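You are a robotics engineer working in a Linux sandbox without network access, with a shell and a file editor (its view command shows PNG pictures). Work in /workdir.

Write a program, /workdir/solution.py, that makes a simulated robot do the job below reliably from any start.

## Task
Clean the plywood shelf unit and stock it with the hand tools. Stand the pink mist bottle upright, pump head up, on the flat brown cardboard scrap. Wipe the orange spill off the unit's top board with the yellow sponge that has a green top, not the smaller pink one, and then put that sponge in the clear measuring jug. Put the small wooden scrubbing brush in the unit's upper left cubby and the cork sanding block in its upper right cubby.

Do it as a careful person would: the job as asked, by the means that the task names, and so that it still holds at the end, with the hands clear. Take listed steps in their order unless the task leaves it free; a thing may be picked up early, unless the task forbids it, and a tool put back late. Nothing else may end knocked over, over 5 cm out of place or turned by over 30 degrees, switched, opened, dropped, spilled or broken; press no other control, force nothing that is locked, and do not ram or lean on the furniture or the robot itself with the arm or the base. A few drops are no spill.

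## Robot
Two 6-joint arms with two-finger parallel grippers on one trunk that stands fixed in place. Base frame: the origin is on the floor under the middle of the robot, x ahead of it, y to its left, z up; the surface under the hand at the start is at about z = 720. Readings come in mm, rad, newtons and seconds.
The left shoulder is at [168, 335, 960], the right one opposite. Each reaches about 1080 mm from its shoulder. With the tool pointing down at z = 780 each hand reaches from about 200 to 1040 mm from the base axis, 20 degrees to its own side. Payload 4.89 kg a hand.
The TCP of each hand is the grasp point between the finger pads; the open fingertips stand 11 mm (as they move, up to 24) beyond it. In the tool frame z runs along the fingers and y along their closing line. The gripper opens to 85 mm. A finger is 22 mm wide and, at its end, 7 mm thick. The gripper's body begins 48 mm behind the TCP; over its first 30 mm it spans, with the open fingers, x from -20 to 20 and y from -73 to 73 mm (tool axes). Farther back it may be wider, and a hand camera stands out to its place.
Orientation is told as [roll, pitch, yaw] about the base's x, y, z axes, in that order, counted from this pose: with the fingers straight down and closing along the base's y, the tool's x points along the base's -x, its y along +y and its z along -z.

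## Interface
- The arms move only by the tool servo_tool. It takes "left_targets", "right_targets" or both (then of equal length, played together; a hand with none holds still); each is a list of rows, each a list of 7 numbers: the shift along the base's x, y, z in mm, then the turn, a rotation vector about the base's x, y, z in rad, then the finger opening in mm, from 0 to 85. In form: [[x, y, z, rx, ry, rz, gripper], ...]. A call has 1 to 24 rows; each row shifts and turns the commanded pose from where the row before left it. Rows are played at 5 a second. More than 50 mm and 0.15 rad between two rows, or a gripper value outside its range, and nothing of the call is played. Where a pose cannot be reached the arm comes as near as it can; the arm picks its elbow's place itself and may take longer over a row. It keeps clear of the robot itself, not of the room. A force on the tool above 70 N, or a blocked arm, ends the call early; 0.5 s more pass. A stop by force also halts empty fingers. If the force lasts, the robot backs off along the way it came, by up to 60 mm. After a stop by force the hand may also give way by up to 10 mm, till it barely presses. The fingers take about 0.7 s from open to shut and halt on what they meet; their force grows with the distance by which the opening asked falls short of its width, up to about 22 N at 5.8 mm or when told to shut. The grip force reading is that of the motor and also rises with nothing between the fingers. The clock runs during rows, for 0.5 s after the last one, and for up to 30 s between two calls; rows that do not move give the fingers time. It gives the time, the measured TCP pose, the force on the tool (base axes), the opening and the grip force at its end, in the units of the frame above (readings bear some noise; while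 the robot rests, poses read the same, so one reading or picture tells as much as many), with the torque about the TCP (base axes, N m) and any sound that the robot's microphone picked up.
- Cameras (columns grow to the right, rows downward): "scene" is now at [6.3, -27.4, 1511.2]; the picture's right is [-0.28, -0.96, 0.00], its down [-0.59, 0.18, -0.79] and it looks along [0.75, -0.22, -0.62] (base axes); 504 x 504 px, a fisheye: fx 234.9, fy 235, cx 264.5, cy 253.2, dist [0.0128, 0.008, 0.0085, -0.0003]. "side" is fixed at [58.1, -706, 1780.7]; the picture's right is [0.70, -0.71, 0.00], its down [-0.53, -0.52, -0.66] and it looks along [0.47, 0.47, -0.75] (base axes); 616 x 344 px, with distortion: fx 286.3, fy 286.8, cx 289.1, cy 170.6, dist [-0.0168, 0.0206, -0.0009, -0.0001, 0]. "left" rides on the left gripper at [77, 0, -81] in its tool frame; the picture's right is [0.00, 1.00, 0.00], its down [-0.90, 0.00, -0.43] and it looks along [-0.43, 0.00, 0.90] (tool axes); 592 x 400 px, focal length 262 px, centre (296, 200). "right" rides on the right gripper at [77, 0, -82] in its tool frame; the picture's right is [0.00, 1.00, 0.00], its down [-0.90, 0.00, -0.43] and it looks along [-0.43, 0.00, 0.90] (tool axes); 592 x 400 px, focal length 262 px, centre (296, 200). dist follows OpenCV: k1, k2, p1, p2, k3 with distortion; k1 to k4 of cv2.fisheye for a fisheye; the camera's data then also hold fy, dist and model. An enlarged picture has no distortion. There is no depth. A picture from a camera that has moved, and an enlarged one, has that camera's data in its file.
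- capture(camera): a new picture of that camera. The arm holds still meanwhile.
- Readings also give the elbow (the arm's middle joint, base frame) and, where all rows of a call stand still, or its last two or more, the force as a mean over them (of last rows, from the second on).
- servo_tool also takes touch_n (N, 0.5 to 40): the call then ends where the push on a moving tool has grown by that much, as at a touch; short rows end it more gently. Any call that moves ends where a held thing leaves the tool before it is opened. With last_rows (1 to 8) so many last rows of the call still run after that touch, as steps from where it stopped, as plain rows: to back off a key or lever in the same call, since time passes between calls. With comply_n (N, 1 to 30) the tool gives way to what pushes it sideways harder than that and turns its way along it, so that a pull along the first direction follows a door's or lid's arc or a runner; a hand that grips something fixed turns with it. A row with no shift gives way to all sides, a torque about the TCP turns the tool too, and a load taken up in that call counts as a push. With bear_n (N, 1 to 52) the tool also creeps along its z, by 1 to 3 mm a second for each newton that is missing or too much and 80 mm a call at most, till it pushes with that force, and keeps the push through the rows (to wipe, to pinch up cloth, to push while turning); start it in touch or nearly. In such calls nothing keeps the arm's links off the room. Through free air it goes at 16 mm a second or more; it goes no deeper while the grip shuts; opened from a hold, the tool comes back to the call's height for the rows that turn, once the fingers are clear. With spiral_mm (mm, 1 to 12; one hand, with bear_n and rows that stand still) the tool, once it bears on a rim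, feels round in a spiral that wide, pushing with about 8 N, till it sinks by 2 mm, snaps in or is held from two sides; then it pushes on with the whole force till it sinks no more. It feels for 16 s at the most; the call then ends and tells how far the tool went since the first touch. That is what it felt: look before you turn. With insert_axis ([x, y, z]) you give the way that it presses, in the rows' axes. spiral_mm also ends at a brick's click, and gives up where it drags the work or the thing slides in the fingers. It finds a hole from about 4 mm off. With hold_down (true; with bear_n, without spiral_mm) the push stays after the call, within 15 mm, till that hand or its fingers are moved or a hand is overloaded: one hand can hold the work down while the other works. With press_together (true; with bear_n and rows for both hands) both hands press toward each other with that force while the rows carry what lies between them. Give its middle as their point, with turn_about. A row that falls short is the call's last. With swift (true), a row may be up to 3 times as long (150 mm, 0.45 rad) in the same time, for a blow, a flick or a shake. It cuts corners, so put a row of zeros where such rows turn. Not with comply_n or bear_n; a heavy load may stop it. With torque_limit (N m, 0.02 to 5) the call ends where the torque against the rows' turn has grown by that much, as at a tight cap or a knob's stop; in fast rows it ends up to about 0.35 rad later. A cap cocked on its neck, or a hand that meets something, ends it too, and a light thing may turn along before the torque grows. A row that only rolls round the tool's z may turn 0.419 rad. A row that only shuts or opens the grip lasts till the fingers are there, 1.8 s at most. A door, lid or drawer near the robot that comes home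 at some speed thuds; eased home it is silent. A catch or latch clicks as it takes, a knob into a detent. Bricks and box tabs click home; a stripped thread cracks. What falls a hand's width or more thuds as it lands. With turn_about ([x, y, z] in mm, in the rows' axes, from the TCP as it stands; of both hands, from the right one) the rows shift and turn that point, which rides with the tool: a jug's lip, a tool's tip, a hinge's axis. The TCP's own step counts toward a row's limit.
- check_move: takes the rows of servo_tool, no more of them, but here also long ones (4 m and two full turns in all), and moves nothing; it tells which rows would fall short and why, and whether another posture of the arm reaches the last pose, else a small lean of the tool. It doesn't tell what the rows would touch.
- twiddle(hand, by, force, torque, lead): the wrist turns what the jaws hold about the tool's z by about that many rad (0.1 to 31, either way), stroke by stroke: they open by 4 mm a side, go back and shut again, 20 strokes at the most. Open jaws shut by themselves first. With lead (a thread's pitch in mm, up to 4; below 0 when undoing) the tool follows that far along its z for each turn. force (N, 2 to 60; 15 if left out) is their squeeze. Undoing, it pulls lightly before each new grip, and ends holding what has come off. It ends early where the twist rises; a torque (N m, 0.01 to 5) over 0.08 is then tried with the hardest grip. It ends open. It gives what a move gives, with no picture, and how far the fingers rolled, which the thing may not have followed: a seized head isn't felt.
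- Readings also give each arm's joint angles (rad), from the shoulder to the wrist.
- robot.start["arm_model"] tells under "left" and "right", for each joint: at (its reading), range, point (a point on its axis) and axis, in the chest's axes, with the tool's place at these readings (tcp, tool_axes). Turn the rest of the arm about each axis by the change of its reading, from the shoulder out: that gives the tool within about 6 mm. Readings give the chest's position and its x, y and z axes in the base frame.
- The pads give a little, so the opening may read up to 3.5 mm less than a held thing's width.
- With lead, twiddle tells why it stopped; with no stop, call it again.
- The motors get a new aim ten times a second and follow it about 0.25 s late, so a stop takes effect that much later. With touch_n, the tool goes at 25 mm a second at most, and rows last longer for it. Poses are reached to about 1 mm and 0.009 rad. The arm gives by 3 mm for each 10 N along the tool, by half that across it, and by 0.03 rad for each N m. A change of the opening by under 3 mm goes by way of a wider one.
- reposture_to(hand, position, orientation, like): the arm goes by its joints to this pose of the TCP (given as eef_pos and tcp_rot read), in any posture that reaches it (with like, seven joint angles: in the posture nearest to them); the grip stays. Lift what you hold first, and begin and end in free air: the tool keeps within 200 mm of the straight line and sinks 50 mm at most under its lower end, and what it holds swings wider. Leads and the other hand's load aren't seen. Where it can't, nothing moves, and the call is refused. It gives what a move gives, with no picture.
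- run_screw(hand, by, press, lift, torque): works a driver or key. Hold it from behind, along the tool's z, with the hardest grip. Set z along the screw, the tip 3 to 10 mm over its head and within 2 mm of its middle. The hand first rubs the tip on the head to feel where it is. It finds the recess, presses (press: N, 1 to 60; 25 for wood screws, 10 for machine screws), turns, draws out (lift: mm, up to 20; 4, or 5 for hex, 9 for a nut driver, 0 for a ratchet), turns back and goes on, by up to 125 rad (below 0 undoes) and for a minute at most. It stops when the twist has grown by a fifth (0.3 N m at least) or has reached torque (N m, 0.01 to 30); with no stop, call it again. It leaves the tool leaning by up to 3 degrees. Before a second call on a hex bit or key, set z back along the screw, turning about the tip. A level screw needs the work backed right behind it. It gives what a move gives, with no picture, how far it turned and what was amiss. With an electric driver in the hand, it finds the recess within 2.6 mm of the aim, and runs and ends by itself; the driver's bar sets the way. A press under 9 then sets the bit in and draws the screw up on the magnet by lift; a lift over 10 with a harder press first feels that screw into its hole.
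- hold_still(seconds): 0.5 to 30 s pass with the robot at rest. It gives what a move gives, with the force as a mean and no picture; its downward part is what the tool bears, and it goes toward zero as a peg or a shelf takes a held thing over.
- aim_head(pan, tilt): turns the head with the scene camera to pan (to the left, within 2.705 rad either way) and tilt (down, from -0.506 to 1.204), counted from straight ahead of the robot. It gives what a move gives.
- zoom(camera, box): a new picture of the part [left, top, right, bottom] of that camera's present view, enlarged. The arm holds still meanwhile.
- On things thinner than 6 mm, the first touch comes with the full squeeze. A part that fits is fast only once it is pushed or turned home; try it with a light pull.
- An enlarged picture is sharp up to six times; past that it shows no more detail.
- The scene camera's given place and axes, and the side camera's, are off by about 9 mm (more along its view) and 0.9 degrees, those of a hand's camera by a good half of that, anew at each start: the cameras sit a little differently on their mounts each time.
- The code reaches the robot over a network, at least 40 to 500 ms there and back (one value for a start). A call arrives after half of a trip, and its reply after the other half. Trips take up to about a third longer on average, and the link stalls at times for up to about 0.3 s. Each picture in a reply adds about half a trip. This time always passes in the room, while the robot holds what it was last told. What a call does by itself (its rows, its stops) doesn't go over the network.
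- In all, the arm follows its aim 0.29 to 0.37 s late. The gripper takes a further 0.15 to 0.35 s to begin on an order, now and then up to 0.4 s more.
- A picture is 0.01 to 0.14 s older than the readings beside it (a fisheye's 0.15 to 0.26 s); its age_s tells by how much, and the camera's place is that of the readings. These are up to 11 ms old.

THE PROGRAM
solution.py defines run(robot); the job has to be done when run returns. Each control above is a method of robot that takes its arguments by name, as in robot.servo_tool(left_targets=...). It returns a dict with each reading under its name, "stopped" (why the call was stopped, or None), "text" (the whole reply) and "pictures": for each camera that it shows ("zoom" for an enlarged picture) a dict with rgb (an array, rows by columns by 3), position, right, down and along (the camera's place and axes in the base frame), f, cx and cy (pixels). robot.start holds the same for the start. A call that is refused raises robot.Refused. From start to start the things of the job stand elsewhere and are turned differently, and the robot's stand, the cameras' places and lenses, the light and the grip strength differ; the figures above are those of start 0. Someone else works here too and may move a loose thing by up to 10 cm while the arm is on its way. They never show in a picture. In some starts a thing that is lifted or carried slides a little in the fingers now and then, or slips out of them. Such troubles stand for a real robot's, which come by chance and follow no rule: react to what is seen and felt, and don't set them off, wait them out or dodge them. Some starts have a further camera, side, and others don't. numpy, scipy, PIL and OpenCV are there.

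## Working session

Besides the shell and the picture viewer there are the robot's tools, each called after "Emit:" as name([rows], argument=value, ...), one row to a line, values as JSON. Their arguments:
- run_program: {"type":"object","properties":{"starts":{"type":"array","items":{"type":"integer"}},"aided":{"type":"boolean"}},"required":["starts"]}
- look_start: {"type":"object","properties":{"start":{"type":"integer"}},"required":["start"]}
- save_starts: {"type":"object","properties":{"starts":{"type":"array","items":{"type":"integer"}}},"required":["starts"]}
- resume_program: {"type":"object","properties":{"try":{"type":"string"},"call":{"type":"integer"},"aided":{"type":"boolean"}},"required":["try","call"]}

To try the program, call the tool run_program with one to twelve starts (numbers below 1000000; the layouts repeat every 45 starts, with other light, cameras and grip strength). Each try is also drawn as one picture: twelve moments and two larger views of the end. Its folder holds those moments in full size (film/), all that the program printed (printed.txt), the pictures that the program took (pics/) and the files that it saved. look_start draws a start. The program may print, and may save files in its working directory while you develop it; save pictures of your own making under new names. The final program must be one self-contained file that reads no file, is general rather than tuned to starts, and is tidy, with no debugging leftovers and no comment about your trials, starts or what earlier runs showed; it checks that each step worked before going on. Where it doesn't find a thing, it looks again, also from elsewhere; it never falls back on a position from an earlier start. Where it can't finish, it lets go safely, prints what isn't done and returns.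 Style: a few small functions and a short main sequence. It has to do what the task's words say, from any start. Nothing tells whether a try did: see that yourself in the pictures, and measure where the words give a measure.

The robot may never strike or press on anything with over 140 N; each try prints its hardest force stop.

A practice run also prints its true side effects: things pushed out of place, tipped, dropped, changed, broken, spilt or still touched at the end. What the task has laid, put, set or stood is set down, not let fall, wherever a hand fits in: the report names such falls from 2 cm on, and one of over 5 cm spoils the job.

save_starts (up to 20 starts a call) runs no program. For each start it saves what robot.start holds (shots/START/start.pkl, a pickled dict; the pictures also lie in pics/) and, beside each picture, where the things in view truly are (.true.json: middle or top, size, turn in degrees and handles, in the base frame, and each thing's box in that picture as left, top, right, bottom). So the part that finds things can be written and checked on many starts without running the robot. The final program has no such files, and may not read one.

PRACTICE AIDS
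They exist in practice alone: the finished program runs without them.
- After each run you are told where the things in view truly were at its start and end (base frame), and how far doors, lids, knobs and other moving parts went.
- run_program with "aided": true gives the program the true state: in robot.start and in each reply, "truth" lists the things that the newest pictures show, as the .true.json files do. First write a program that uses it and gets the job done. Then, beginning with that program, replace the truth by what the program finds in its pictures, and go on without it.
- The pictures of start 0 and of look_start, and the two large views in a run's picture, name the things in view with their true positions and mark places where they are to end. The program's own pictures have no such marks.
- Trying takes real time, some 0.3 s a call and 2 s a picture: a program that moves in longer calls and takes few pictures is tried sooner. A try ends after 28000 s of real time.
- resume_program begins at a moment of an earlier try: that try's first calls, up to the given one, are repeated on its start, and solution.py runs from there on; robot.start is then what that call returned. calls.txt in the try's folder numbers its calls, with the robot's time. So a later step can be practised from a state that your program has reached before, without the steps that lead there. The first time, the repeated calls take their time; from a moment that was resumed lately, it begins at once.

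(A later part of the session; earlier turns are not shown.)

```bash
cd /workdir && ls && wc -l parts/*.py && cat parts/00_head.py parts/10_view.py parts/20_unit.py
```

```text
__pycache__
base.py
build.sh
data.py
dbg.py
dev.py
exp_full.py
exp_sponge.py
exp_survey.py
exp_wipe.py
fake.py
main.py
mont.py
parts
pics
runs
shots
solution.py
start0
t_board.py
t_cal.py
t_feas.py
t_find.py
t_ortho.py
t_rest.py
t_self.py
t_unit.py
tab.py
tab2.py
   73 parts/00_head.py
   47 parts/10_view.py
  111 parts/20_unit.py
   47 parts/30_things.py
   74 parts/35_finding.py
  183 parts/40_arm.py
  169 parts/50_cell.py
   61 parts/60_seeing.py
  111 parts/70_plans.py
  112 parts/80_moves.py
   54 parts/90_job.py
 1042 total
"""Clean the plywood shelf unit and stock it with the hand tools.

Lengths are in mm, angles in rad, places in the robot's base frame unless a frame is named.
"""
from collections import namedtuple
from functools import lru_cache
from itertools import islice, product

import cv2
import numpy as np
from scipy.optimize import least_squares, minimize
from scipy.spatial.transform import Rotation

X, Y, Z = np.eye(3)
TABLE = 720.0


class Trouble(Exception):
    """A step could not be done."""


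# ---------------------------------------------------------------- geometry

def turn(vector):
    return cv2.Rodrigues(np.asarray(vector, float))[0]


def turn_vector(axes):
    return Rotation.from_matrix(axes).as_rotvec()


def level(heading):
    return np.array([np.cos(heading), np.sin(heading), 0.0])


def bearing(vector):
    return np.arctan2(vector[1], vector[0])


def wrapped(angle, period=2 * np.pi):
    return (angle + period / 2) % period - period / 2


def grid(*values):
    """All combinations of the given values, one to a row."""
    return np.stack(np.meshgrid(*values, indexing="ij"), -1).reshape(-1, len(values)).astype(float)


class Pose(namedtuple("Pose", "at axes")):
    """A frame: its origin, and its axes as columns."""

    @classmethod
    def flat(cls, x, y, z, heading):
        return cls(np.array([x, y, z], float), turn(Z * heading))

    @property
    def heading(self):
        return bearing(self.axes[:, 0])

    def place(self, points):
        return np.asarray(points, float) @ self.axes.T + self.at

    def local(self, points):
        return (np.asarray(points, float) - self.at) @ self.axes

    def moved(self, shift):
        return Pose(self.at + shift, self.axes)

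    def then(self, other):
        return Pose(self.place(other.at), self.axes @ other.axes)

    def inverse(self):
        return Pose(-self.at @ self.axes, self.axes.T)
# ---------------------------------------------------------------- pictures

class View:
    """A picture with its camera. `mount` is the camera's shift and turn from where it is said to be."""

    def __init__(self, picture, mount):
        self.picture, self.mount = picture, mount
        self.rgb = picture["rgb"].astype(np.float32)
        self.grey = self.rgb.mean(2)
        self.hidden = np.zeros(self.grey.shape, np.uint8)
        axes = np.column_stack([picture[k] for k in ("right", "down", "along")])
        self.given = Pose(np.array(picture["position"], float), axes)

    @property
    def pose(self):
        return self.given.then(Pose(self.mount[:3], turn(self.mount[3:])))

    def project(self, points):
        x, y, z = np.moveaxis(self.pose.local(points), -1, 0)
        lens = self.picture
        if lens.get("model") == "fisheye":
            off = np.hypot(x, y) + 1e-9
            angle = np.arctan2(off, z)
            scale = angle * np.polyval([*lens["dist"][::-1], 1], angle ** 2) / off
        else:
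            scale = 1 / np.maximum(z, 1e-3)
        return np.stack([lens["cx"] - 0.5 + lens["f"] * x * scale,
                         lens["cy"] - 0.5 + lens.get("fy", lens["f"]) * y * scale], -1)

    def hide(self, balls):
        """Mark the pixels that these balls cover."""
        depths = self.pose.local(balls[:, :3])[:, 2]
        for pixel, depth, radius in zip(self.project(balls[:, :3]), depths, balls[:, 3]):
            if depth > 30:
                cv2.circle(self.hidden, (int(pixel[0]), int(pixel[1])), int(self.picture["f"] * (radius + 4) / depth), 1, -1)


def sample(image, pixels, outside=0.0):
    """The image's values at an array of pixels of any shape."""
    flat = np.clip(pixels, -9, 9999).reshape(-1, 2).astype(np.float32)
    padded = np.pad(flat, ((0, -len(flat) % 1024), (0, 0))).reshape(-1, 1024, 2)
    values = cv2.remap(image, padded, None, cv2.INTER_LINEAR, borderValue=(outside,) * 4)
    return values.reshape(-1, *image.shape[2:])[:len(flat)].reshape(pixels.shape[:-1] + image.shape[2:])


def blurred(image, sigma):
    return cv2.GaussianBlur(image, (0, 0), sigma)
# ---------------------------------------------------------------- the shelf unit
# Its frame lies under the middle of its front: x into the unit, y to the left, z as in the base frame.

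INNER, OUTER, DEPTH, DIVIDER = 194.0, 212.0, 285.0, (-13.5, 4.5)
SHELF, CEILING, BOARD, CROWN = 949.0, 1110.0, 1117.0, 1182.0
CUBBIES = {"left": (DIVIDER[1], INNER), "right": (-INNER, DIVIDER[0])}
# What the hand keeps clear of. Surfaces that things lie on count as lower than they are, so that it may come near.
SUNK = 7.0
UNIT_BOXES = [
    ((0, -OUTER, TABLE), (DEPTH, OUTER, SHELF - SUNK)),
    ((0, INNER, TABLE), (DEPTH, OUTER, CROWN)),
    ((0, -OUTER, TABLE), (DEPTH, -INNER, CROWN)),
    ((DEPTH - 8, -OUTER, TABLE), (DEPTH, OUTER, CROWN)),
    ((0, DIVIDER[0], SHELF), (DEPTH, DIVIDER[1], CEILING)),
    ((0, -INNER, CEILING), (DEPTH, INNER, BOARD - SUNK)),
    ((0, INNER - 18, CEILING - 23), (DEPTH, INNER, CEILING)),
    ((0, -INNER, CEILING - 23), (DEPTH, 18 - INNER, CEILING)),
    ((-25, -INNER, TABLE), (0, 40, TABLE + 70)),
]
# Edges of the pale plywood against something darker: the two ends, and the way to the pale side.
UNIT_EDGES = [
    ((0, OUTER, 760), (0, OUTER, 1168), -Y), ((0, INNER, 990), (0, INNER, 1080), Y),
    ((0, INNER, 1128), (0, INNER, 1168), Y), ((0, 38, 760), (0, 38, 920), Y),
    ((0, DIVIDER[0], 957), (0, DIVIDER[0], 1102), Y), ((0, DIVIDER[1], 957), (0, DIVIDER[1], 1102), -Y),
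    ((0, 12, SHELF), (0, 115, SHELF), -Z), ((0, -186, SHELF), (0, -21, SHELF), -Z),
    ((0, -186, 929), (0, 29, 929), Z), ((0, 25, BOARD), (0, 140, BOARD), -Z),
    ((0, 12, CEILING), (0, 168, CEILING), Z), ((0, -168, CEILING), (0, -21, CEILING), Z),
    ((0, 40, TABLE), (0, 204, TABLE), Z), ((281, -170, 1174), (281, 170, 1174), -Z),
    ((15, OUTER, 1175), (270, OUTER, 1175), -Y), ((15, -OUTER, CROWN), (270, -OUTER, CROWN), Y),
]


def unit_pattern():
    """Points in and around the unit, and how pale each should look."""
    parts = [(grid([0], [70, 120, 170], [770, 830, 890]), 1.0),
             (grid([0], [203], np.linspace(780, 1160, 6)), 1.0),
             (grid([0], np.linspace(-170, 170, 7), [939]), 1.0),
             (grid([0], [-4.5], [990, 1030, 1070]), 1.0),
             (grid([60, 200], [-130, 0, 130], [BOARD]), 0.5),
             (grid([60, 140], [-100, 70], [SHELF]), 0.5),
             (grid([0], [-100, -30], [900]), 0.2),
             (grid([0], [-245, 245], np.linspace(760, 1100, 5)), 0.0),
             (grid([-60], np.linspace(-180, 180, 5), [TABLE]), 0.0),
             (grid([DEPTH], [-130, 0, 130], [CROWN + 35]), 0.0)]
    return np.vstack([p for p, _ in parts]), np.concatenate([[v] * len(p) for p, v in parts])


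def match_unit(view):
    """The place of the unit that best explains the pale wood in a wide picture, and how well."""
    points, pale = unit_pattern()
    pale = (pale - pale.mean()) / np.linalg.norm(pale - pale.mean())
    wood = np.sqrt(view.grey) * np.clip(1.5 + 15 * (view.rgb[..., 0] - view.rgb[..., 2]) / (view.grey + 9), 0, 1)

    def best(places, sigma):
        cos, sin = np.cos(places[:, 2:]), np.sin(places[:, 2:])
        x = places[:, :1] + cos * points[:, 0] - sin * points[:, 1]
        y = places[:, 1:2] + sin * points[:, 0] + cos * points[:, 1]
        seen = sample(blurred(wood, sigma), view.project(np.stack([x, y, 0 * x + points[:, 2]], -1)))
        seen -= seen.mean(1, keepdims=True)
        fit = seen @ pale / (np.linalg.norm(seen, axis=1) + 3)
        return places[fit.argmax()], fit.max()

    far, way, skew = grid(np.arange(600, 1400, 25), np.arange(-1.5, 1.5, 0.025), np.arange(-0.8, 0.81, 0.16)).T
    place, fit = best(np.column_stack([far * np.cos(way), far * np.sin(way), way + skew]), 2.5)
    for step, sigma in ((8, 1.2), (3, 0.7)):
        steps = np.arange(-5, 6) * step
        place, fit = best(place + grid(steps, steps, steps / 200), sigma)
    return place, fit


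def edge_marks(view, unit, reach):
    """The unit's edges in a view, sought within `reach` mm: model points, their pixels, and the edges' normals."""
    points, along, pale = [], [], []
    for a, b, side in UNIT_EDGES:
        if a[0] == 0 or view.pose.at[2] > CROWN + 60:
            count = int(np.linalg.norm(np.subtract(b, a)) / 10)
            points += list(np.linspace(a, b, count))
            along += [np.subtract(b, a) / count / 10] * count
            pale += [side] * count
    points = np.array(points)
    pixels, ahead, aside = (view.project(unit.place(points + shift)) for shift in (0, along, pale))
    ahead, aside = ahead - pixels, aside - pixels
    normals = ahead[:, ::-1] * [1, -1] / (np.linalg.norm(ahead, axis=1, keepdims=True) + 1e-9)
    normals *= np.sign(np.sum(normals * aside, 1, keepdims=True))
    per_mm = view.picture["f"] / np.linalg.norm(unit.place(points) - view.pose.at, axis=1)
    shifts = np.maximum(reach * per_mm, 2.0)[:, None] * np.linspace(-1, 1, 41)
    rays = pixels[:, None] + shifts[..., None] * normals[:, None]
    grey = blurred(view.grey, 0.7)
    rise = sample(grey, rays + 0.7 * normals[:, None], np.nan) - sample(grey, rays - 0.7 * normals[:, None], np.nan)
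    peak = np.nan_to_num(rise).argmax(1)
    good = np.isfinite(rise).all(1) & (peak % 40 > 0) & (np.nan_to_num(rise).max(1) > 10)
    return points[good], rays[np.arange(len(peak)), peak][good], normals[good]


def fit_unit(views, place, mounts):
    """Fit the unit's place and the cameras' mounts (changed in place) to the unit's edges in all views."""
    spread = np.array([6, 6, 6, 0.012, 0.012, 0.012])

    def misses(values):
        for mount, value in zip(mounts, values[3:].reshape(-1, 6)):
            mount[:] = value * spread
        unit = Pose.flat(values[0], values[1], 0, values[2] / 200)
        return np.concatenate([np.sum((view.project(unit.place(points)) - pixels) * normals, 1)
                               for view, (points, pixels, normals) in zip(views, marks)] + [values[3:] * 0.8])

    values = np.concatenate([place * [1, 1, 200], *[mount / spread for mount in mounts]])
    for reach, slack in ((16, 3), (9, 1.5), (5, 1), (3, 0.7)):
        marks = [edge_marks(view, Pose.flat(values[0], values[1], 0, values[2] / 200), reach) for view in views]
        values = least_squares(misses, values, loss="soft_l1", f_scale=slack, max_nfev=15).x
    agreeing = np.abs(misses(values)[:-6 * len(mounts)][-len(marks[-1][0]):]) < 1.5
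    return values[:3] / [1, 1, 200], int(agreeing.sum())
```

```bash
cd /workdir && cat parts/30_things.py parts/35_finding.py parts/40_arm.py
```

```text
# ---------------------------------------------------------------- the loose things
# A thing's frame lies in its middle, x along it. The bottle's x points to its foot, the jug's to its handle.

SIZES = {"bottle": (101, 35, 35), "block": (110, 62, 30), "brush": (95, 36, 34), "sponge": (94, 65, 32),
         "cardboard": (110, 70, 4), "jug": (120, 120, 145)}
SOFT = {"sponge": 22}  # how far the fingers close on things that give
PARTS = {name: [((0, 0, 0), size)] for name, size in SIZES.items()}
PARTS["bottle"] += [((-71, 0, 0), (41, 24, 24))]
PARTS["jug"] = [((14, 0, 0), (173, 24, 145)), ((0, 0, 0), (120, 85, 145)), ((0, 0, 0), (85, 120, 145))]
FLAT, ON_END, ON_SIDE = np.eye(3), turn(Y * np.pi / 2), turn(X * np.pi / 2)


def slab(length, width, corner, heights):
    """Points around a rectangle with round corners, at each of the heights."""
    angles = (np.arange(24) + 0.5) * np.pi / 12
    ways = np.column_stack([np.cos(angles), np.sin(angles)])
    rim = np.sign(ways) * [length / 2 - corner, width / 2 - corner] + ways * corner
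    return np.vstack([np.column_stack([rim, np.full(24, z)]) for z in heights])


# The shape of what shows in a thing's colour; of the brush that's its wooden back.
SHAPES = {"bottle": slab(35, 35, 4, [-49.5, 49.5]) @ ON_END.T, "block": slab(110, 62, 3, [-14.5, 14.5]),
          "brush": slab(94, 35, 11, [-2, 16]), "sponge": slab(94, 65, 7, [-15.5, 15.5]),
          "cardboard": slab(110, 70, 0.5, [-2, 2]),
          "jug": np.vstack([slab(120, 120, 60, [72.5]), slab(96, 96, 48, [-70])])}
# Weights on the logarithms of red, green and blue, whose sum is about 1 higher on the thing than around it.
TINTS = {"bottle": (6, -12, 6), "block": (1.8, 0.3, -1.8), "brush": (1.8, 0.3, -1.8), "sponge": (-1.7, 3.4, -1.7),
         "cardboard": (-3, 7.3, -3), "jug": (-2.5, 1.2, 2.5)}


def stands(pose):
    return abs(pose.axes[2, 0]) > 0.7


def height_of(name, axes):
    return np.abs(axes[2]) @ SIZES[name]


def faces(name, pose):
    """The poses in which a thing fills the same space."""
    count = {"bottle": 4 if stands(pose) else 1, "jug": 1}.get(name, 2)
    return [Pose(pose.at, turn(Z * 2 * np.pi * k / count) @ pose.axes) for k in range(count)]


def apart(a, b):
    """How far the ends of a thing are from each other in two poses."""
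    return np.linalg.norm(a.at - b.at) + 45 * np.linalg.norm(turn_vector(b.axes @ a.axes.T))
# ---------------------------------------------------------------- finding things in a picture

def tinted(view, weights):
    """The picture as one weighted sum of its colours' logarithms; not a number where the hand hides it."""
    return np.where(view.hidden, np.nan, np.log(blurred(view.rgb, 0.8) + 6) @ np.float32(weights)).astype(np.float32)


def outline(view, shape, pose):
    """Points of a shape spread evenly along its outline in a view, their pixels, and the outward normals there."""
    pixels = view.project(pose.place(shape))
    ring = cv2.convexHull(pixels.astype(np.float32), returnPoints=False)[:, 0]
    ring = np.append(ring, ring[0])
    sides = np.diff(pixels[ring], axis=0)
    run = np.append(0, np.cumsum(np.linalg.norm(sides, axis=1)))
    marks = (np.arange(60) + 0.5) / 60 * run[-1]
    points = np.column_stack([np.interp(marks, run, column) for column in shape[ring].T])
    normals = sides[np.searchsorted(run, marks) - 1][:, ::-1] * [1, -1]
    return points, view.project(pose.place(points)), normals / (np.linalg.norm(normals, axis=1, keepdims=True) + 1e-9)


def steps_across(image, pixels, normals):
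    return sample(image, pixels - 2.2 * normals, np.nan) - sample(image, pixels + 2.2 * normals, np.nan)


def fit_outline(view, image, shape, pose, reaches):
    """Shift and turn a shape on its level till its outline lies on the image's edges."""
    def shifted(values):
        return Pose(pose.at + [values[0], values[1], 0], turn(Z * values[2] / 45) @ pose.axes)

    per_mm, slides = view.picture["f"] / np.linalg.norm(pose.at - view.pose.at), np.linspace(-1, 1, 33)
    for reach in reaches:
        points, pixels, normals = outline(view, shape, pose)
        shifts = slides * max(reach * per_mm, 2.5)
        steps = np.nan_to_num(steps_across(image, pixels[:, None] + shifts[:, None] * normals[:, None], normals[:, None]))
        peaks = (steps >= np.roll(steps, 1, 1)) & (steps >= np.roll(steps, -1, 1)) & (np.abs(slides) < 1)
        merits = peaks * (np.minimum(steps, 0.7) - 0.15 * np.abs(slides))
        misses, merit = shifts[merits.argmax(1)], np.maximum(merits.max(1), 0)
        slopes = np.column_stack([np.sum((view.project(shifted(unit).place(points)) - pixels) * normals, 1)
                                  for unit in np.eye(3)])
        values = np.zeros(3)
        for slack in (1, 0.5, 0.25, 0.25):
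            weighted = slopes.T * merit / (1 + ((misses - slopes @ values) / (slack * shifts[-1])) ** 2)
            values = np.linalg.solve(weighted @ slopes + 0.05 * per_mm ** 2 * np.eye(3), weighted @ misses)
        pose = shifted(values)
    return pose


def agreement(view, image, shape, pose):
    """How well a shape's outline and inside show in the image, from 0 to 1; 0 if too little of it is in sight."""
    _, pixels, normals = outline(view, shape, pose)
    steps = steps_across(image, pixels, normals)
    seen = np.isfinite(steps)
    if seen.mean() < 0.6 or view.pose.local(pose.at)[2] < 60:
        return 0.0
    inside = sample(image, pixels.mean(0) + np.multiply.outer([0.2, 0.5, 0.8], pixels - pixels.mean(0)), np.nan)
    around = np.median(sample(image, pixels + 3 * normals, np.nan)[seen & np.isfinite(steps_across(image, pixels + normals, normals))])
    filled = np.clip((inside[np.isfinite(inside)] - around) / 0.4, 0, 1).mean()
    return np.clip(steps[seen] / 0.6, 0, 1).mean() * filled


def likely_places(view, image, name, attitude, surfaces):
    """The places on the surfaces where the image shows a patch of about the thing's size."""
    places = surfaces + Z * height_of(name, attitude) / 2
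    pixels = view.project(places)
    places = places[np.isfinite(sample(image, pixels, np.nan))]
    ring = np.array([level(angle) for angle in np.arange(12) * np.pi / 6])
    spans = np.sort(np.abs(attitude[:2]) @ SIZES[name])
    inner, outer = (sample(image, view.project(places[:, None] + ring * radius), np.nan)
                    for radius in (0.3 * spans[0], 0.6 * spans[1] + 10))
    contrast = np.clip(np.nan_to_num(inner.mean(1)[:, None] - outer, nan=0.3), -0.5, 1).mean(1)
    for _ in range(5):
        if len(places) and contrast.max() > 0.25:
            yield places[contrast.argmax()]
            contrast[np.linalg.norm(places - places[contrast.argmax()], axis=1) < 40] = 0
# ---------------------------------------------------------------- the arms

UPPER_ARM, FOREARM, WRIST_ASIDE, WRIST_AHEAD, TOOL = 425.0, 392.0, 134.0, 100.0, 242.0
FINGERS_DOWN = np.diag([-1.0, 1.0, -1.0])
CAMERA, GAZE = np.array([77.0, 0.0, -81.0]), np.array([-0.26, 0.0, 0.966])
REST = np.array([-0.1, -0.22, 0.8, 0.58, np.pi / 2, 0.0])
TRUNK = [(Pose.flat(0, 0, 1200, 0), np.array([55, 55, 400])), (Pose.flat(0, 0, 755, 0), np.array([160, 560, 45]))]


def tool_axes(heading, lean, camera_over=True):
    """Fingers that lean from straight down toward a heading and close on a level line."""
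    return turn(Z * heading) @ turn(-Y * lean) @ turn(Z * np.pi * camera_over) @ FINGERS_DOWN


def fingertip(opening):
    """How far the fingertips stand beyond the TCP."""
    return np.sqrt(57.5 ** 2 - (opening / 2 - 5.7) ** 2) - 33


@lru_cache
def hand_balls(opening):
    """Balls (x, y, z, radius) that fill the gripper and its camera, in the tool frame."""
    half, tip = opening / 2, fingertip(opening)
    knuckle = (half + 25.5, tip - 51)
    links = [((half + 4, tip - 4), (half + 4, tip - 32), 7.5, 4), ((half + 8.5, tip - 11), (half + 9, tip - 38), 5, 5),
             ((half + 10, tip - 40), knuckle, 7, 6.5), (knuckle, (62, -80), 7, 7),
             ((half + 7.5, tip - 44), (13, -77), 13, 6.5), ((8, -62), (48, -82), 2, 13)]
    balls = [(x, side * y, z, radius) for start, end, wide, radius in links
             for y, z in np.linspace(start, end, 5) for x in (-wide, wide) for side in (-1, 1)]
    balls += [(0, 0, z, 40) for z in (-112, -135, -160, -190)] + [(55, 0, -110, 12)]
    balls += [(x, y, z, 17) for y in (-7, 7) for x, z in ((-42, -90), (-42, -105), (81.5, -92))]
    return np.array(balls, float)


def laden(name, grip):
    """Balls that fill the hand and a thing that it holds."""
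    radius = min(SIZES[name]) / 2
    spans = [np.linspace(radius - size / 2, size / 2 - radius, int(size / radius) - 1) for size in SIZES[name]]
    middles = grip.local(grid(*spans))
    return np.vstack([hand_balls(wide_for(name)), np.column_stack([middles, np.full(len(middles), radius)])])


def wide_for(name):
    return min(85, SIZES[name][1] + 18)


def gaps(balls, boxes):
    """Each ball's distance from the nearest of the boxes (pose, half size); below zero inside one."""
    middles, axes, halves = map(np.array, zip(*[(pose.at, pose.axes, half) for pose, half in boxes]))
    beyond = np.abs((balls[:, :3] - middles[:, None]) @ axes) - halves[:, None]
    apart = np.sqrt((np.maximum(beyond, 0) ** 2).sum(-1)) + np.minimum(beyond.max(-1), 0)
    return apart.min(0) - balls[:, 3]


def ball_gap(some, others):
    apart = np.linalg.norm(some[:, None, :3] - others[:, :3], axis=-1)
    return (apart - some[:, None, 3] - others[:, 3]).min()


def placed(pose, balls):
    return np.column_stack([pose.place(balls[:, :3]), balls[:, 3]])


class Arm:
    """One arm: its kinematics, its latest readings and its plain moves."""

    def __init__(self, robot, name):
        model = robot.start["arm_model"][name]
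        self.robot, self.name, self.side = robot, name, 1 if name == "right" else -1
        self.base = np.add(model["point"][0], robot.start["chest position"])
        self.limits = np.delete(model["range"], 2, 0) + [0.03, -0.03]
        self.grip, self.held, self.trail = 85.0, None, []
        self.foot = np.array([[*(self.base - Z * drop), 80] for drop in (0, 90)])
        tool, links = self.frames(REST)
        self.resting_balls = np.vstack([links, self.foot, [[*tool.place([0, 0, z]), 90] for z in (-40, -130)]])
        self.note(robot.start)

    def note(self, reply):
        axes = Rotation.from_euler("xyz", reply[self.name + "_tcp_rot"]).as_matrix() @ FINGERS_DOWN
        self.pose = Pose(np.array(reply[self.name + "_eef_pos"]), axes)
        self.joints = np.delete(reply[self.name + "_joint angles"], 2)
        self.opening, self.force = reply[self.name + "_opening"], np.array(reply[self.name + "_ft_force"])
        self.squeeze = reply[self.name + "_grip_force"]
        return reply

    def frames(self, joints):
        """The tool's pose and the balls that fill the arm's links."""
        pan, shoulder, elbow, nod, tip, roll = joints
        ahead = level(self.side * pan)
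        left = np.array([-ahead[1], ahead[0], 0.0])

        def tilted(angle):
            return np.cos(angle) * Z + np.sin(angle) * ahead

        inward, link = self.side * left, tilted(shoulder + elbow - nod + np.pi / 2)
        bend = self.base + UPPER_ARM * tilted(shoulder)
        end = bend + FOREARM * tilted(shoulder + elbow)
        wrist = end + WRIST_ASIDE * inward + WRIST_AHEAD * link
        z = inward * np.cos(tip) - tilted(shoulder + elbow - nod) * np.sin(tip)
        x = -link * np.cos(roll) - np.cross(z, link) * np.sin(self.side * roll)
        balls = np.array([(*(a + (b - a) * step / (count - 1)), radius) for a, b, count, radius in (
            (self.base + 138 * inward, bend + 138 * inward, 5, 62), (bend, end, 7, 48), (end, end + 134 * inward, 3, 48),
            (wrist - 125 * link, wrist, 3, 45), (wrist, wrist - 20 * z, 2, 45)) for step in range(count)])
        return Pose(wrist + TOOL * z, np.column_stack([x, np.cross(z, x), z])), balls

    def solve(self, pose):
        """The joint angles for a tool pose, elbow up, or None."""
        x, _, z = pose.axes.T
        wrist = pose.at - TOOL * z - self.base
        far = np.hypot(*wrist[:2])
        if far < WRIST_ASIDE + 60:
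            return None
        heading = bearing(wrist) - self.side * np.arcsin(WRIST_ASIDE / far)
        ahead, slope = level(heading), np.arctan2(-z @ level(heading), -z[2])
        link = np.cos(slope) * ahead - np.sin(slope) * Z
        out, up = (wrist - WRIST_AHEAD * link) @ ahead, wrist[2] - WRIST_AHEAD * link[2]
        cosine = (out ** 2 + up ** 2 - UPPER_ARM ** 2 - FOREARM ** 2) / (2 * UPPER_ARM * FOREARM)
        if abs(cosine) > 0.975:
            return None
        elbow = np.arccos(cosine)
        shoulder = np.arctan2(out, up) - np.arctan2(FOREARM * np.sin(elbow), UPPER_ARM + FOREARM * cosine)
        joints = np.array([self.side * heading, shoulder, elbow, shoulder + elbow - slope,
                           np.arccos(self.side * z @ level(heading + np.pi / 2)),
                           self.side * np.arctan2(-x @ np.cross(z, link), -x @ link)])
        inside = np.all((joints > self.limits[:, 0]) & (joints < self.limits[:, 1])) and np.sin(joints[4]) > 0.3
        return joints if inside else None

    def rows(self, poses):
        return {self.name + "_targets": [[*map(float, [*(b.at - a.at), *turn_vector(b.axes @ a.axes.T)]), float(self.grip)]
                                         for a, b in zip([self.pose] + poses, poses)]}

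    def play(self, poses, **options):
        """Lead the tool through the poses, a row each; tells why it stopped early, if it did."""
        while poses:
            poses = between(self.pose, poses[0], 48) + poses[1:]
            reply = self.note(self.robot.servo_tool(**self.rows(poses[:24]), **options))
            if reply["stopped"] or "out of reach" in reply["text"]:
                return reply["stopped"] or "out of reach"
            poses = poses[24:]
        return None

    def line(self, *goals, step=25, rest=1, **options):
        """Go straight from goal to goal."""
        poses = [self.pose]
        for goal in goals:
            poses += between(poses[-1], goal, step)
        self.trail += [self.pose, *goals[:-1]]
        return self.play(poses[1:] + poses[-1:] * rest, **options)

    def poses_on(self, route, step):
        """The rows' poses along a route of joint angles, easing in and out of every call."""
        fine = np.vstack([np.linspace(a, b, 40) for a, b in zip([self.joints] + route, route)])
        poses = [self.frames(joints)[0] for joints in fine]
        run = np.cumsum([0] + [rows_needed(a, b, step) for a, b in zip(poses, poses[1:])])
        calls, left = divmod(int(run[-1]) + 1, 21)
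        steps = np.concatenate([[0.3, 0.7, *[1] * max(count - 2, 0), 0.7, 0.3, 0] for count in [21] * calls + [left]])
        marks = np.interp(np.cumsum(steps) / steps.sum() * run[-1], run, np.arange(len(fine)))
        return [self.frames([np.interp(m, np.arange(len(fine)), c) for c in fine.T])[0] for m in marks]

    def can_follow(self, poses):
        some = poses[::-1][::len(poses) // 24 + 1][::-1]
        try:
            return "fall short" not in self.robot.check_move(**self.rows(some))["text"]
        except self.robot.Refused:
            return True

    def balls(self):
        """Balls that fill the hand and what it holds."""
        return hand_balls(85) if self.held is None else laden(*self.held)

        self.grip = opening
        self.play([self.pose] * 5)


def rows_needed(a, b, step):
    return max(np.linalg.norm(b.at - a.at) / step, np.linalg.norm(turn_vector(b.axes @ a.axes.T)) / (step * 0.003))


def between(a, b, step):
    """Poses on the straight way from a to b, without a."""
    count, rotation = int(rows_needed(a, b, step)) + 1, turn_vector(b.axes @ a.axes.T)
    return [Pose(a.at + (b.at - a.at) * t, turn(rotation * t) @ a.axes) for t in np.arange(1, count + 1) / count]
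```

```bash
cd /workdir && cat parts/50_cell.py parts/60_seeing.py
```

```text
# ---------------------------------------------------------------- the work cell: what is known, and safe travel

CRUISE = TABLE + 150


class Cell:
    """The robot and what it has seen so far."""

    def __init__(self, robot):
        self.robot = robot
        self.arms = [Arm(robot, "left"), Arm(robot, "right")]
        self.mounts = {camera: np.zeros(6) for camera in ("scene", "left", "right")}
        self.unit, self.unit_views, self.things, self.spill = None, [], {}, None
        self.random = np.random.default_rng(0)

    def look(self, camera):
        return View(self.robot.capture(camera=camera)["pictures"][camera], self.mounts[camera])

    def enlarge(self, camera, view, points):
        """An enlarged picture of that part of the camera's present view which holds the points."""
        pixels, (height, width) = view.project(points), view.grey.shape
        corners = np.clip([pixels.min(0) - 8, pixels.max(0) + 8], 0, [width - 1, height - 1])
        reply = self.robot.zoom(camera=camera, box=[int(value) for value in corners.ravel()])
        return View(reply["pictures"]["zoom"], self.mounts[camera])

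    def obstacles(self, but=None):
        boxes = [(self.unit.then(Pose(np.add(low, high) / 2, np.eye(3))), np.subtract(high, low) / 2)
                 for low, high in UNIT_BOXES]
        for name, pose in self.things.items():
            boxes += [(pose.then(Pose(np.array(at, float), np.eye(3))), np.array(size) / 2)
                      for at, size in PARTS[name] if name != but]
        return boxes + TRUNK

    def holder(self):
        return next((arm for arm in self.arms if arm.held), None)

    def arms_for(self, at):
        return sorted(self.arms, key=lambda arm: np.linalg.norm(at - arm.base))

    def other(self, arm):
        return self.arms[arm is self.arms[0]]

    def clearance(self, arm, joints, balls, boxes, floor=TABLE - SUNK):
        """The least gap between the room and an arm whose tool is filled by `balls`; links keep more distance."""
        tool, links = arm.frames(joints)
        hand = placed(tool, balls)
        bulk = np.vstack([hand[hand[:, 3] > 12], links[12:]])
        if (links[-2, :3] - arm.base) @ level(arm.side * joints[0]) < 130:
            return -np.inf
        return min(gaps(hand, boxes).min(), (hand[:, 2] - hand[:, 3]).min() - floor,
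                   gaps(links, boxes).min() - 12, (links[5:, 2] - links[5:, 3]).min() - max(floor, TABLE + 45),
                   ball_gap(bulk[:-8], links[5:12]) - 28, ball_gap(bulk, np.vstack([links[:5], arm.foot])) - 32,
                   ball_gap(np.vstack([bulk, links[:12]]), self.other(arm).resting_balls) - 30)

    def room_along(self, arm, poses, balls, boxes, step=30):
        """The least clearance on the straight way through the poses; -inf if the arm can't follow it."""
        least, last = np.inf, None
        for pose in poses[:1] + [pose for a, b in zip(poses, poses[1:]) for pose in between(a, b, step)]:
            joints = arm.solve(pose)
            if joints is None or last is not None and np.abs(joints - last).max() > 0.6:
                return -np.inf
            least, last = min(least, self.clearance(arm, joints, balls, boxes)), joints
            if least < 0:
                break
        return least

    def routes(self, arm, goal):
        """Lists of joint angles that lead to the goal well clear of everything."""
        balls, boxes = arm.balls(), self.obstacles()
        ends = [(arm.frames(joints)[0].at, self.clearance(arm, joints, balls, boxes, CRUISE))
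                for joints in (arm.joints, goal)]

        def clear(joints):
            at = arm.frames(joints)[0].at
            needed = min(25, *[gap - 3 + 0.15 * np.linalg.norm(at - end) for end, gap in ends])
            return self.clearance(arm, joints, balls, boxes, CRUISE) > needed

        def free(a, b):
            count = int(np.abs((b - a) * [25, 25, 18, 10, 8, 4]).sum()) + 2
            return all(clear(a + (b - a) * t) for t in self.random.permutation(np.linspace(0, 1, count)))

        if free(arm.joints, goal):
            yield [goal]
        for spread in np.linspace(0.1, 1.0, 500):
            vias = [np.clip(joints + spread * (self.random.normal(0, 0.5, 6) - 0.5 * np.eye(6)[1]),
                            np.maximum(arm.limits[:, 0], [-2, -0.7, 0.4, 0, 0.5, -3]),
                            np.minimum(arm.limits[:, 1], [2, 1.3, 2.5, 4, 2.6, 3]))
                    for joints in ([(arm.joints + goal) / 2] if self.random.random() < 0.6 else [arm.joints, goal])]
            if all(map(clear, vias)) and all(map(free, [arm.joints] + vias, vias + [goal])):
                yield vias + [goal]

    def travel(self, arm, goal):
        """Bring an arm to a pose or to joint angles, with the other arm out of the way."""
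        other = self.other(arm)
        if np.abs(other.joints - REST).max() > 0.1 and goal is not REST:
            self.travel(other, REST)
        joints = arm.solve(goal) if isinstance(goal, Pose) else goal
        for route in islice(self.routes(arm, joints), 0 if joints is None else 6):
            poses = arm.poses_on(route, 35 if arm.held else 45)
            if arm.can_follow(poses):
                arm.trail = []
                stopped = arm.play(poses)
                if stopped or np.abs(arm.joints - joints).max() > 0.15:
                    raise Trouble(f"the {arm.name} arm didn't arrive ({stopped})")
                return
        raise Trouble(f"the {arm.name} arm has no free way")

    def vantages(self, arm, target, distances, headings, leans, camera_over=(False,)):
        """Clear poses from which the arm's camera looks at a target; the earlier values given are preferred."""
        balls, boxes = arm.balls(), self.obstacles()
        for choice in ranked(distances, headings, leans, camera_over):
            axes = tool_axes(*choice[1:])
            pose = Pose(target - axes @ (choice[0] * GAZE + CAMERA), axes)
            joints = arm.solve(pose)
            if joints is not None and self.clearance(arm, joints, balls, boxes, CRUISE) > 20:
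                sight = np.linspace([*pose.place(CAMERA), 0], [*target, 60], 12)
                if ball_gap(sight, np.vstack([arm.frames(joints)[1][:12], arm.foot, self.other(arm).foot])) > 0:
                    yield pose


def ranked(*options):
    """All combinations of the options, those with early entries first."""
    picks = sorted(product(*[range(len(values)) for values in options]), key=sum)
    return [[values[k] for values, k in zip(options, pick)] for pick in picks]


def either_way(middle, step, count):
    return [middle] + [middle + side * step * k for k in range(1, count + 1) for side in (1, -1)]


# ---------------------------------------------------------------- getting to know the cell

def note_unit(cell, view):
    """Refine the unit's place and the cameras' mounts with one more view of it; tells whether the view agrees."""
    place = np.array([*cell.unit.at[:2], cell.unit.heading])
    place, agreeing = fit_unit(cell.unit_views + [view], place, list(cell.mounts.values()))
    if agreeing < 40:
        return False
    cell.unit_views.append(view)
    cell.unit = Pose.flat(*place[:2], 0, place[2])
    return True


def find_unit(cell):
    """Lift both arms out of the head camera's sight and find the shelf unit with it."""
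    for arm in cell.arms:
        arm.play(arm.poses_on([REST], 45))
    pan = bearing(match_unit(cell.look("scene"))[0])
    for shift in either_way(0, 0.6, 2):
        cell.robot.aim_head(pan=float(pan + shift), tilt=0.6)
        cell.robot.hold_still(seconds=0.5)
        view = cell.look("scene")
        place, fit = match_unit(view)
        cell.unit = Pose.flat(*place[:2], 0, place[2])
        corners = cell.unit.place(grid([0, DEPTH], [-OUTER, OUTER], [TABLE, CROWN]))
        if fit > 0.7 and note_unit(cell, cell.enlarge("scene", view, corners)):
            return
    raise Trouble("the shelf unit wasn't found")


def measure_unit(cell, arm):
    """Look at the unit with the hand's camera from two sides of the hand, which also tells how that camera sits."""
    target = cell.unit.place([0, 0, 990])
    facing = cell.unit.heading + 0.6 * wrapped(bearing(target - arm.base) - cell.unit.heading)
    for leans, camera_over in (((1.3, 1.15, 1.0), True), ((0.8, 0.65, 0.95, 0.5), False)):
        for pose in cell.vantages(arm, target, (400, 340, 480, 580, 700), either_way(facing, 0.22, 3), leans, [camera_over]):
            cell.travel(arm, pose)
            note_unit(cell, cell.look(arm.name))
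            break
# ---------------------------------------------------------------- looking for things

def surfaces(cell, name):
    """Places where a thing can rest: on the table, and for what is handled also in the cubbies and on the top board."""
    table = grid(np.arange(-700, 150, 10), np.arange(-750, 700, 10), [TABLE])
    table = table[(table[:, 0] < -40) | (np.abs(table[:, 1]) > OUTER + 20)]
    shelves = grid(np.arange(0, 250, 10), np.arange(-180, 181, 10), [SHELF, BOARD] if name in GRIPS else [])
    return cell.unit.place(np.vstack([table, shelves]))


def candidates(cell, name, view, image, expected):
    """Fitted poses of a thing in a view, in rounds from the likely to the unlikely."""
    if expected:
        yield [fit_outline(view, image, SHAPES[name], expected, (12, 6, 3))]
    for attitude in {"bottle": (FLAT, ON_END), "sponge": (FLAT, ON_END, ON_SIDE), "block": (FLAT, ON_SIDE, ON_END)}.get(name, [FLAT]):
        yield [fit_outline(view, image, SHAPES[name], Pose(at, turn(Z * heading) @ attitude), (25, 16, 10, 6, 3))
               for at in likely_places(view, image, name, attitude, surfaces(cell, name))
               for heading in np.arange(1 if name == "jug" else 4) * np.pi / 4]


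def lookouts(cell):
    """Arms and their poses from which, taken together, the table and the unit can be seen."""
    table = ((520, 450, 600, 380), (0.26, 0.45, 0.1, 0.65), [False])
    shelves = ((350, 420, 300, 520), (1.3, 1.15, 1.0), [True])
    for target, (distances, leans, camera_over) in (
            ((-330, 230, TABLE), table), ((-330, -260, TABLE), table), ((0, 60, SHELF), shelves),
            ((-380, 450, TABLE), table), ((-380, -500, TABLE), table), ((-330, 0, TABLE), table),
            ((100, 0, BOARD), shelves), ((-120, 250, TABLE), table), ((-120, -300, TABLE), table)):
        at = cell.unit.place(target)
        for arm in [cell.holder()] if cell.holder() else cell.arms_for(at):
            pose = next(cell.vantages(arm, at, distances, either_way(cell.unit.heading, 0.35, 4), leans, camera_over), None)
            if pose:
                yield arm, pose
                break


def search(cell, *names):
    """Look from place after place till these things are found."""
    outlook = lookouts(cell)
    while missing := [name for name in names if name not in cell.things]:
        arm, pose = next(outlook, (None, None))
        if arm is None:
            raise Trouble(f"the {' and the '.join(missing)} wasn't found")
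        cell.travel(arm, pose)
        view = cell.look(arm.name)
        for name in missing:
            found = locate(cell, name, view)
            if found:
                cell.things[name] = found


def look_again(cell, arm, name):
    """Look at a thing with the hand's camera; tells how far it is from where it was thought to be."""
    expected = cell.things.pop(name)
    found = locate(cell, name, cell.look(arm.name), expected)
    if found is None:
        return np.inf
    cell.things[name] = found
    if name in GRIPS:
        return min(apart(expected, face) for face in faces(name, found))
    return np.linalg.norm(found.at - expected.at)
```

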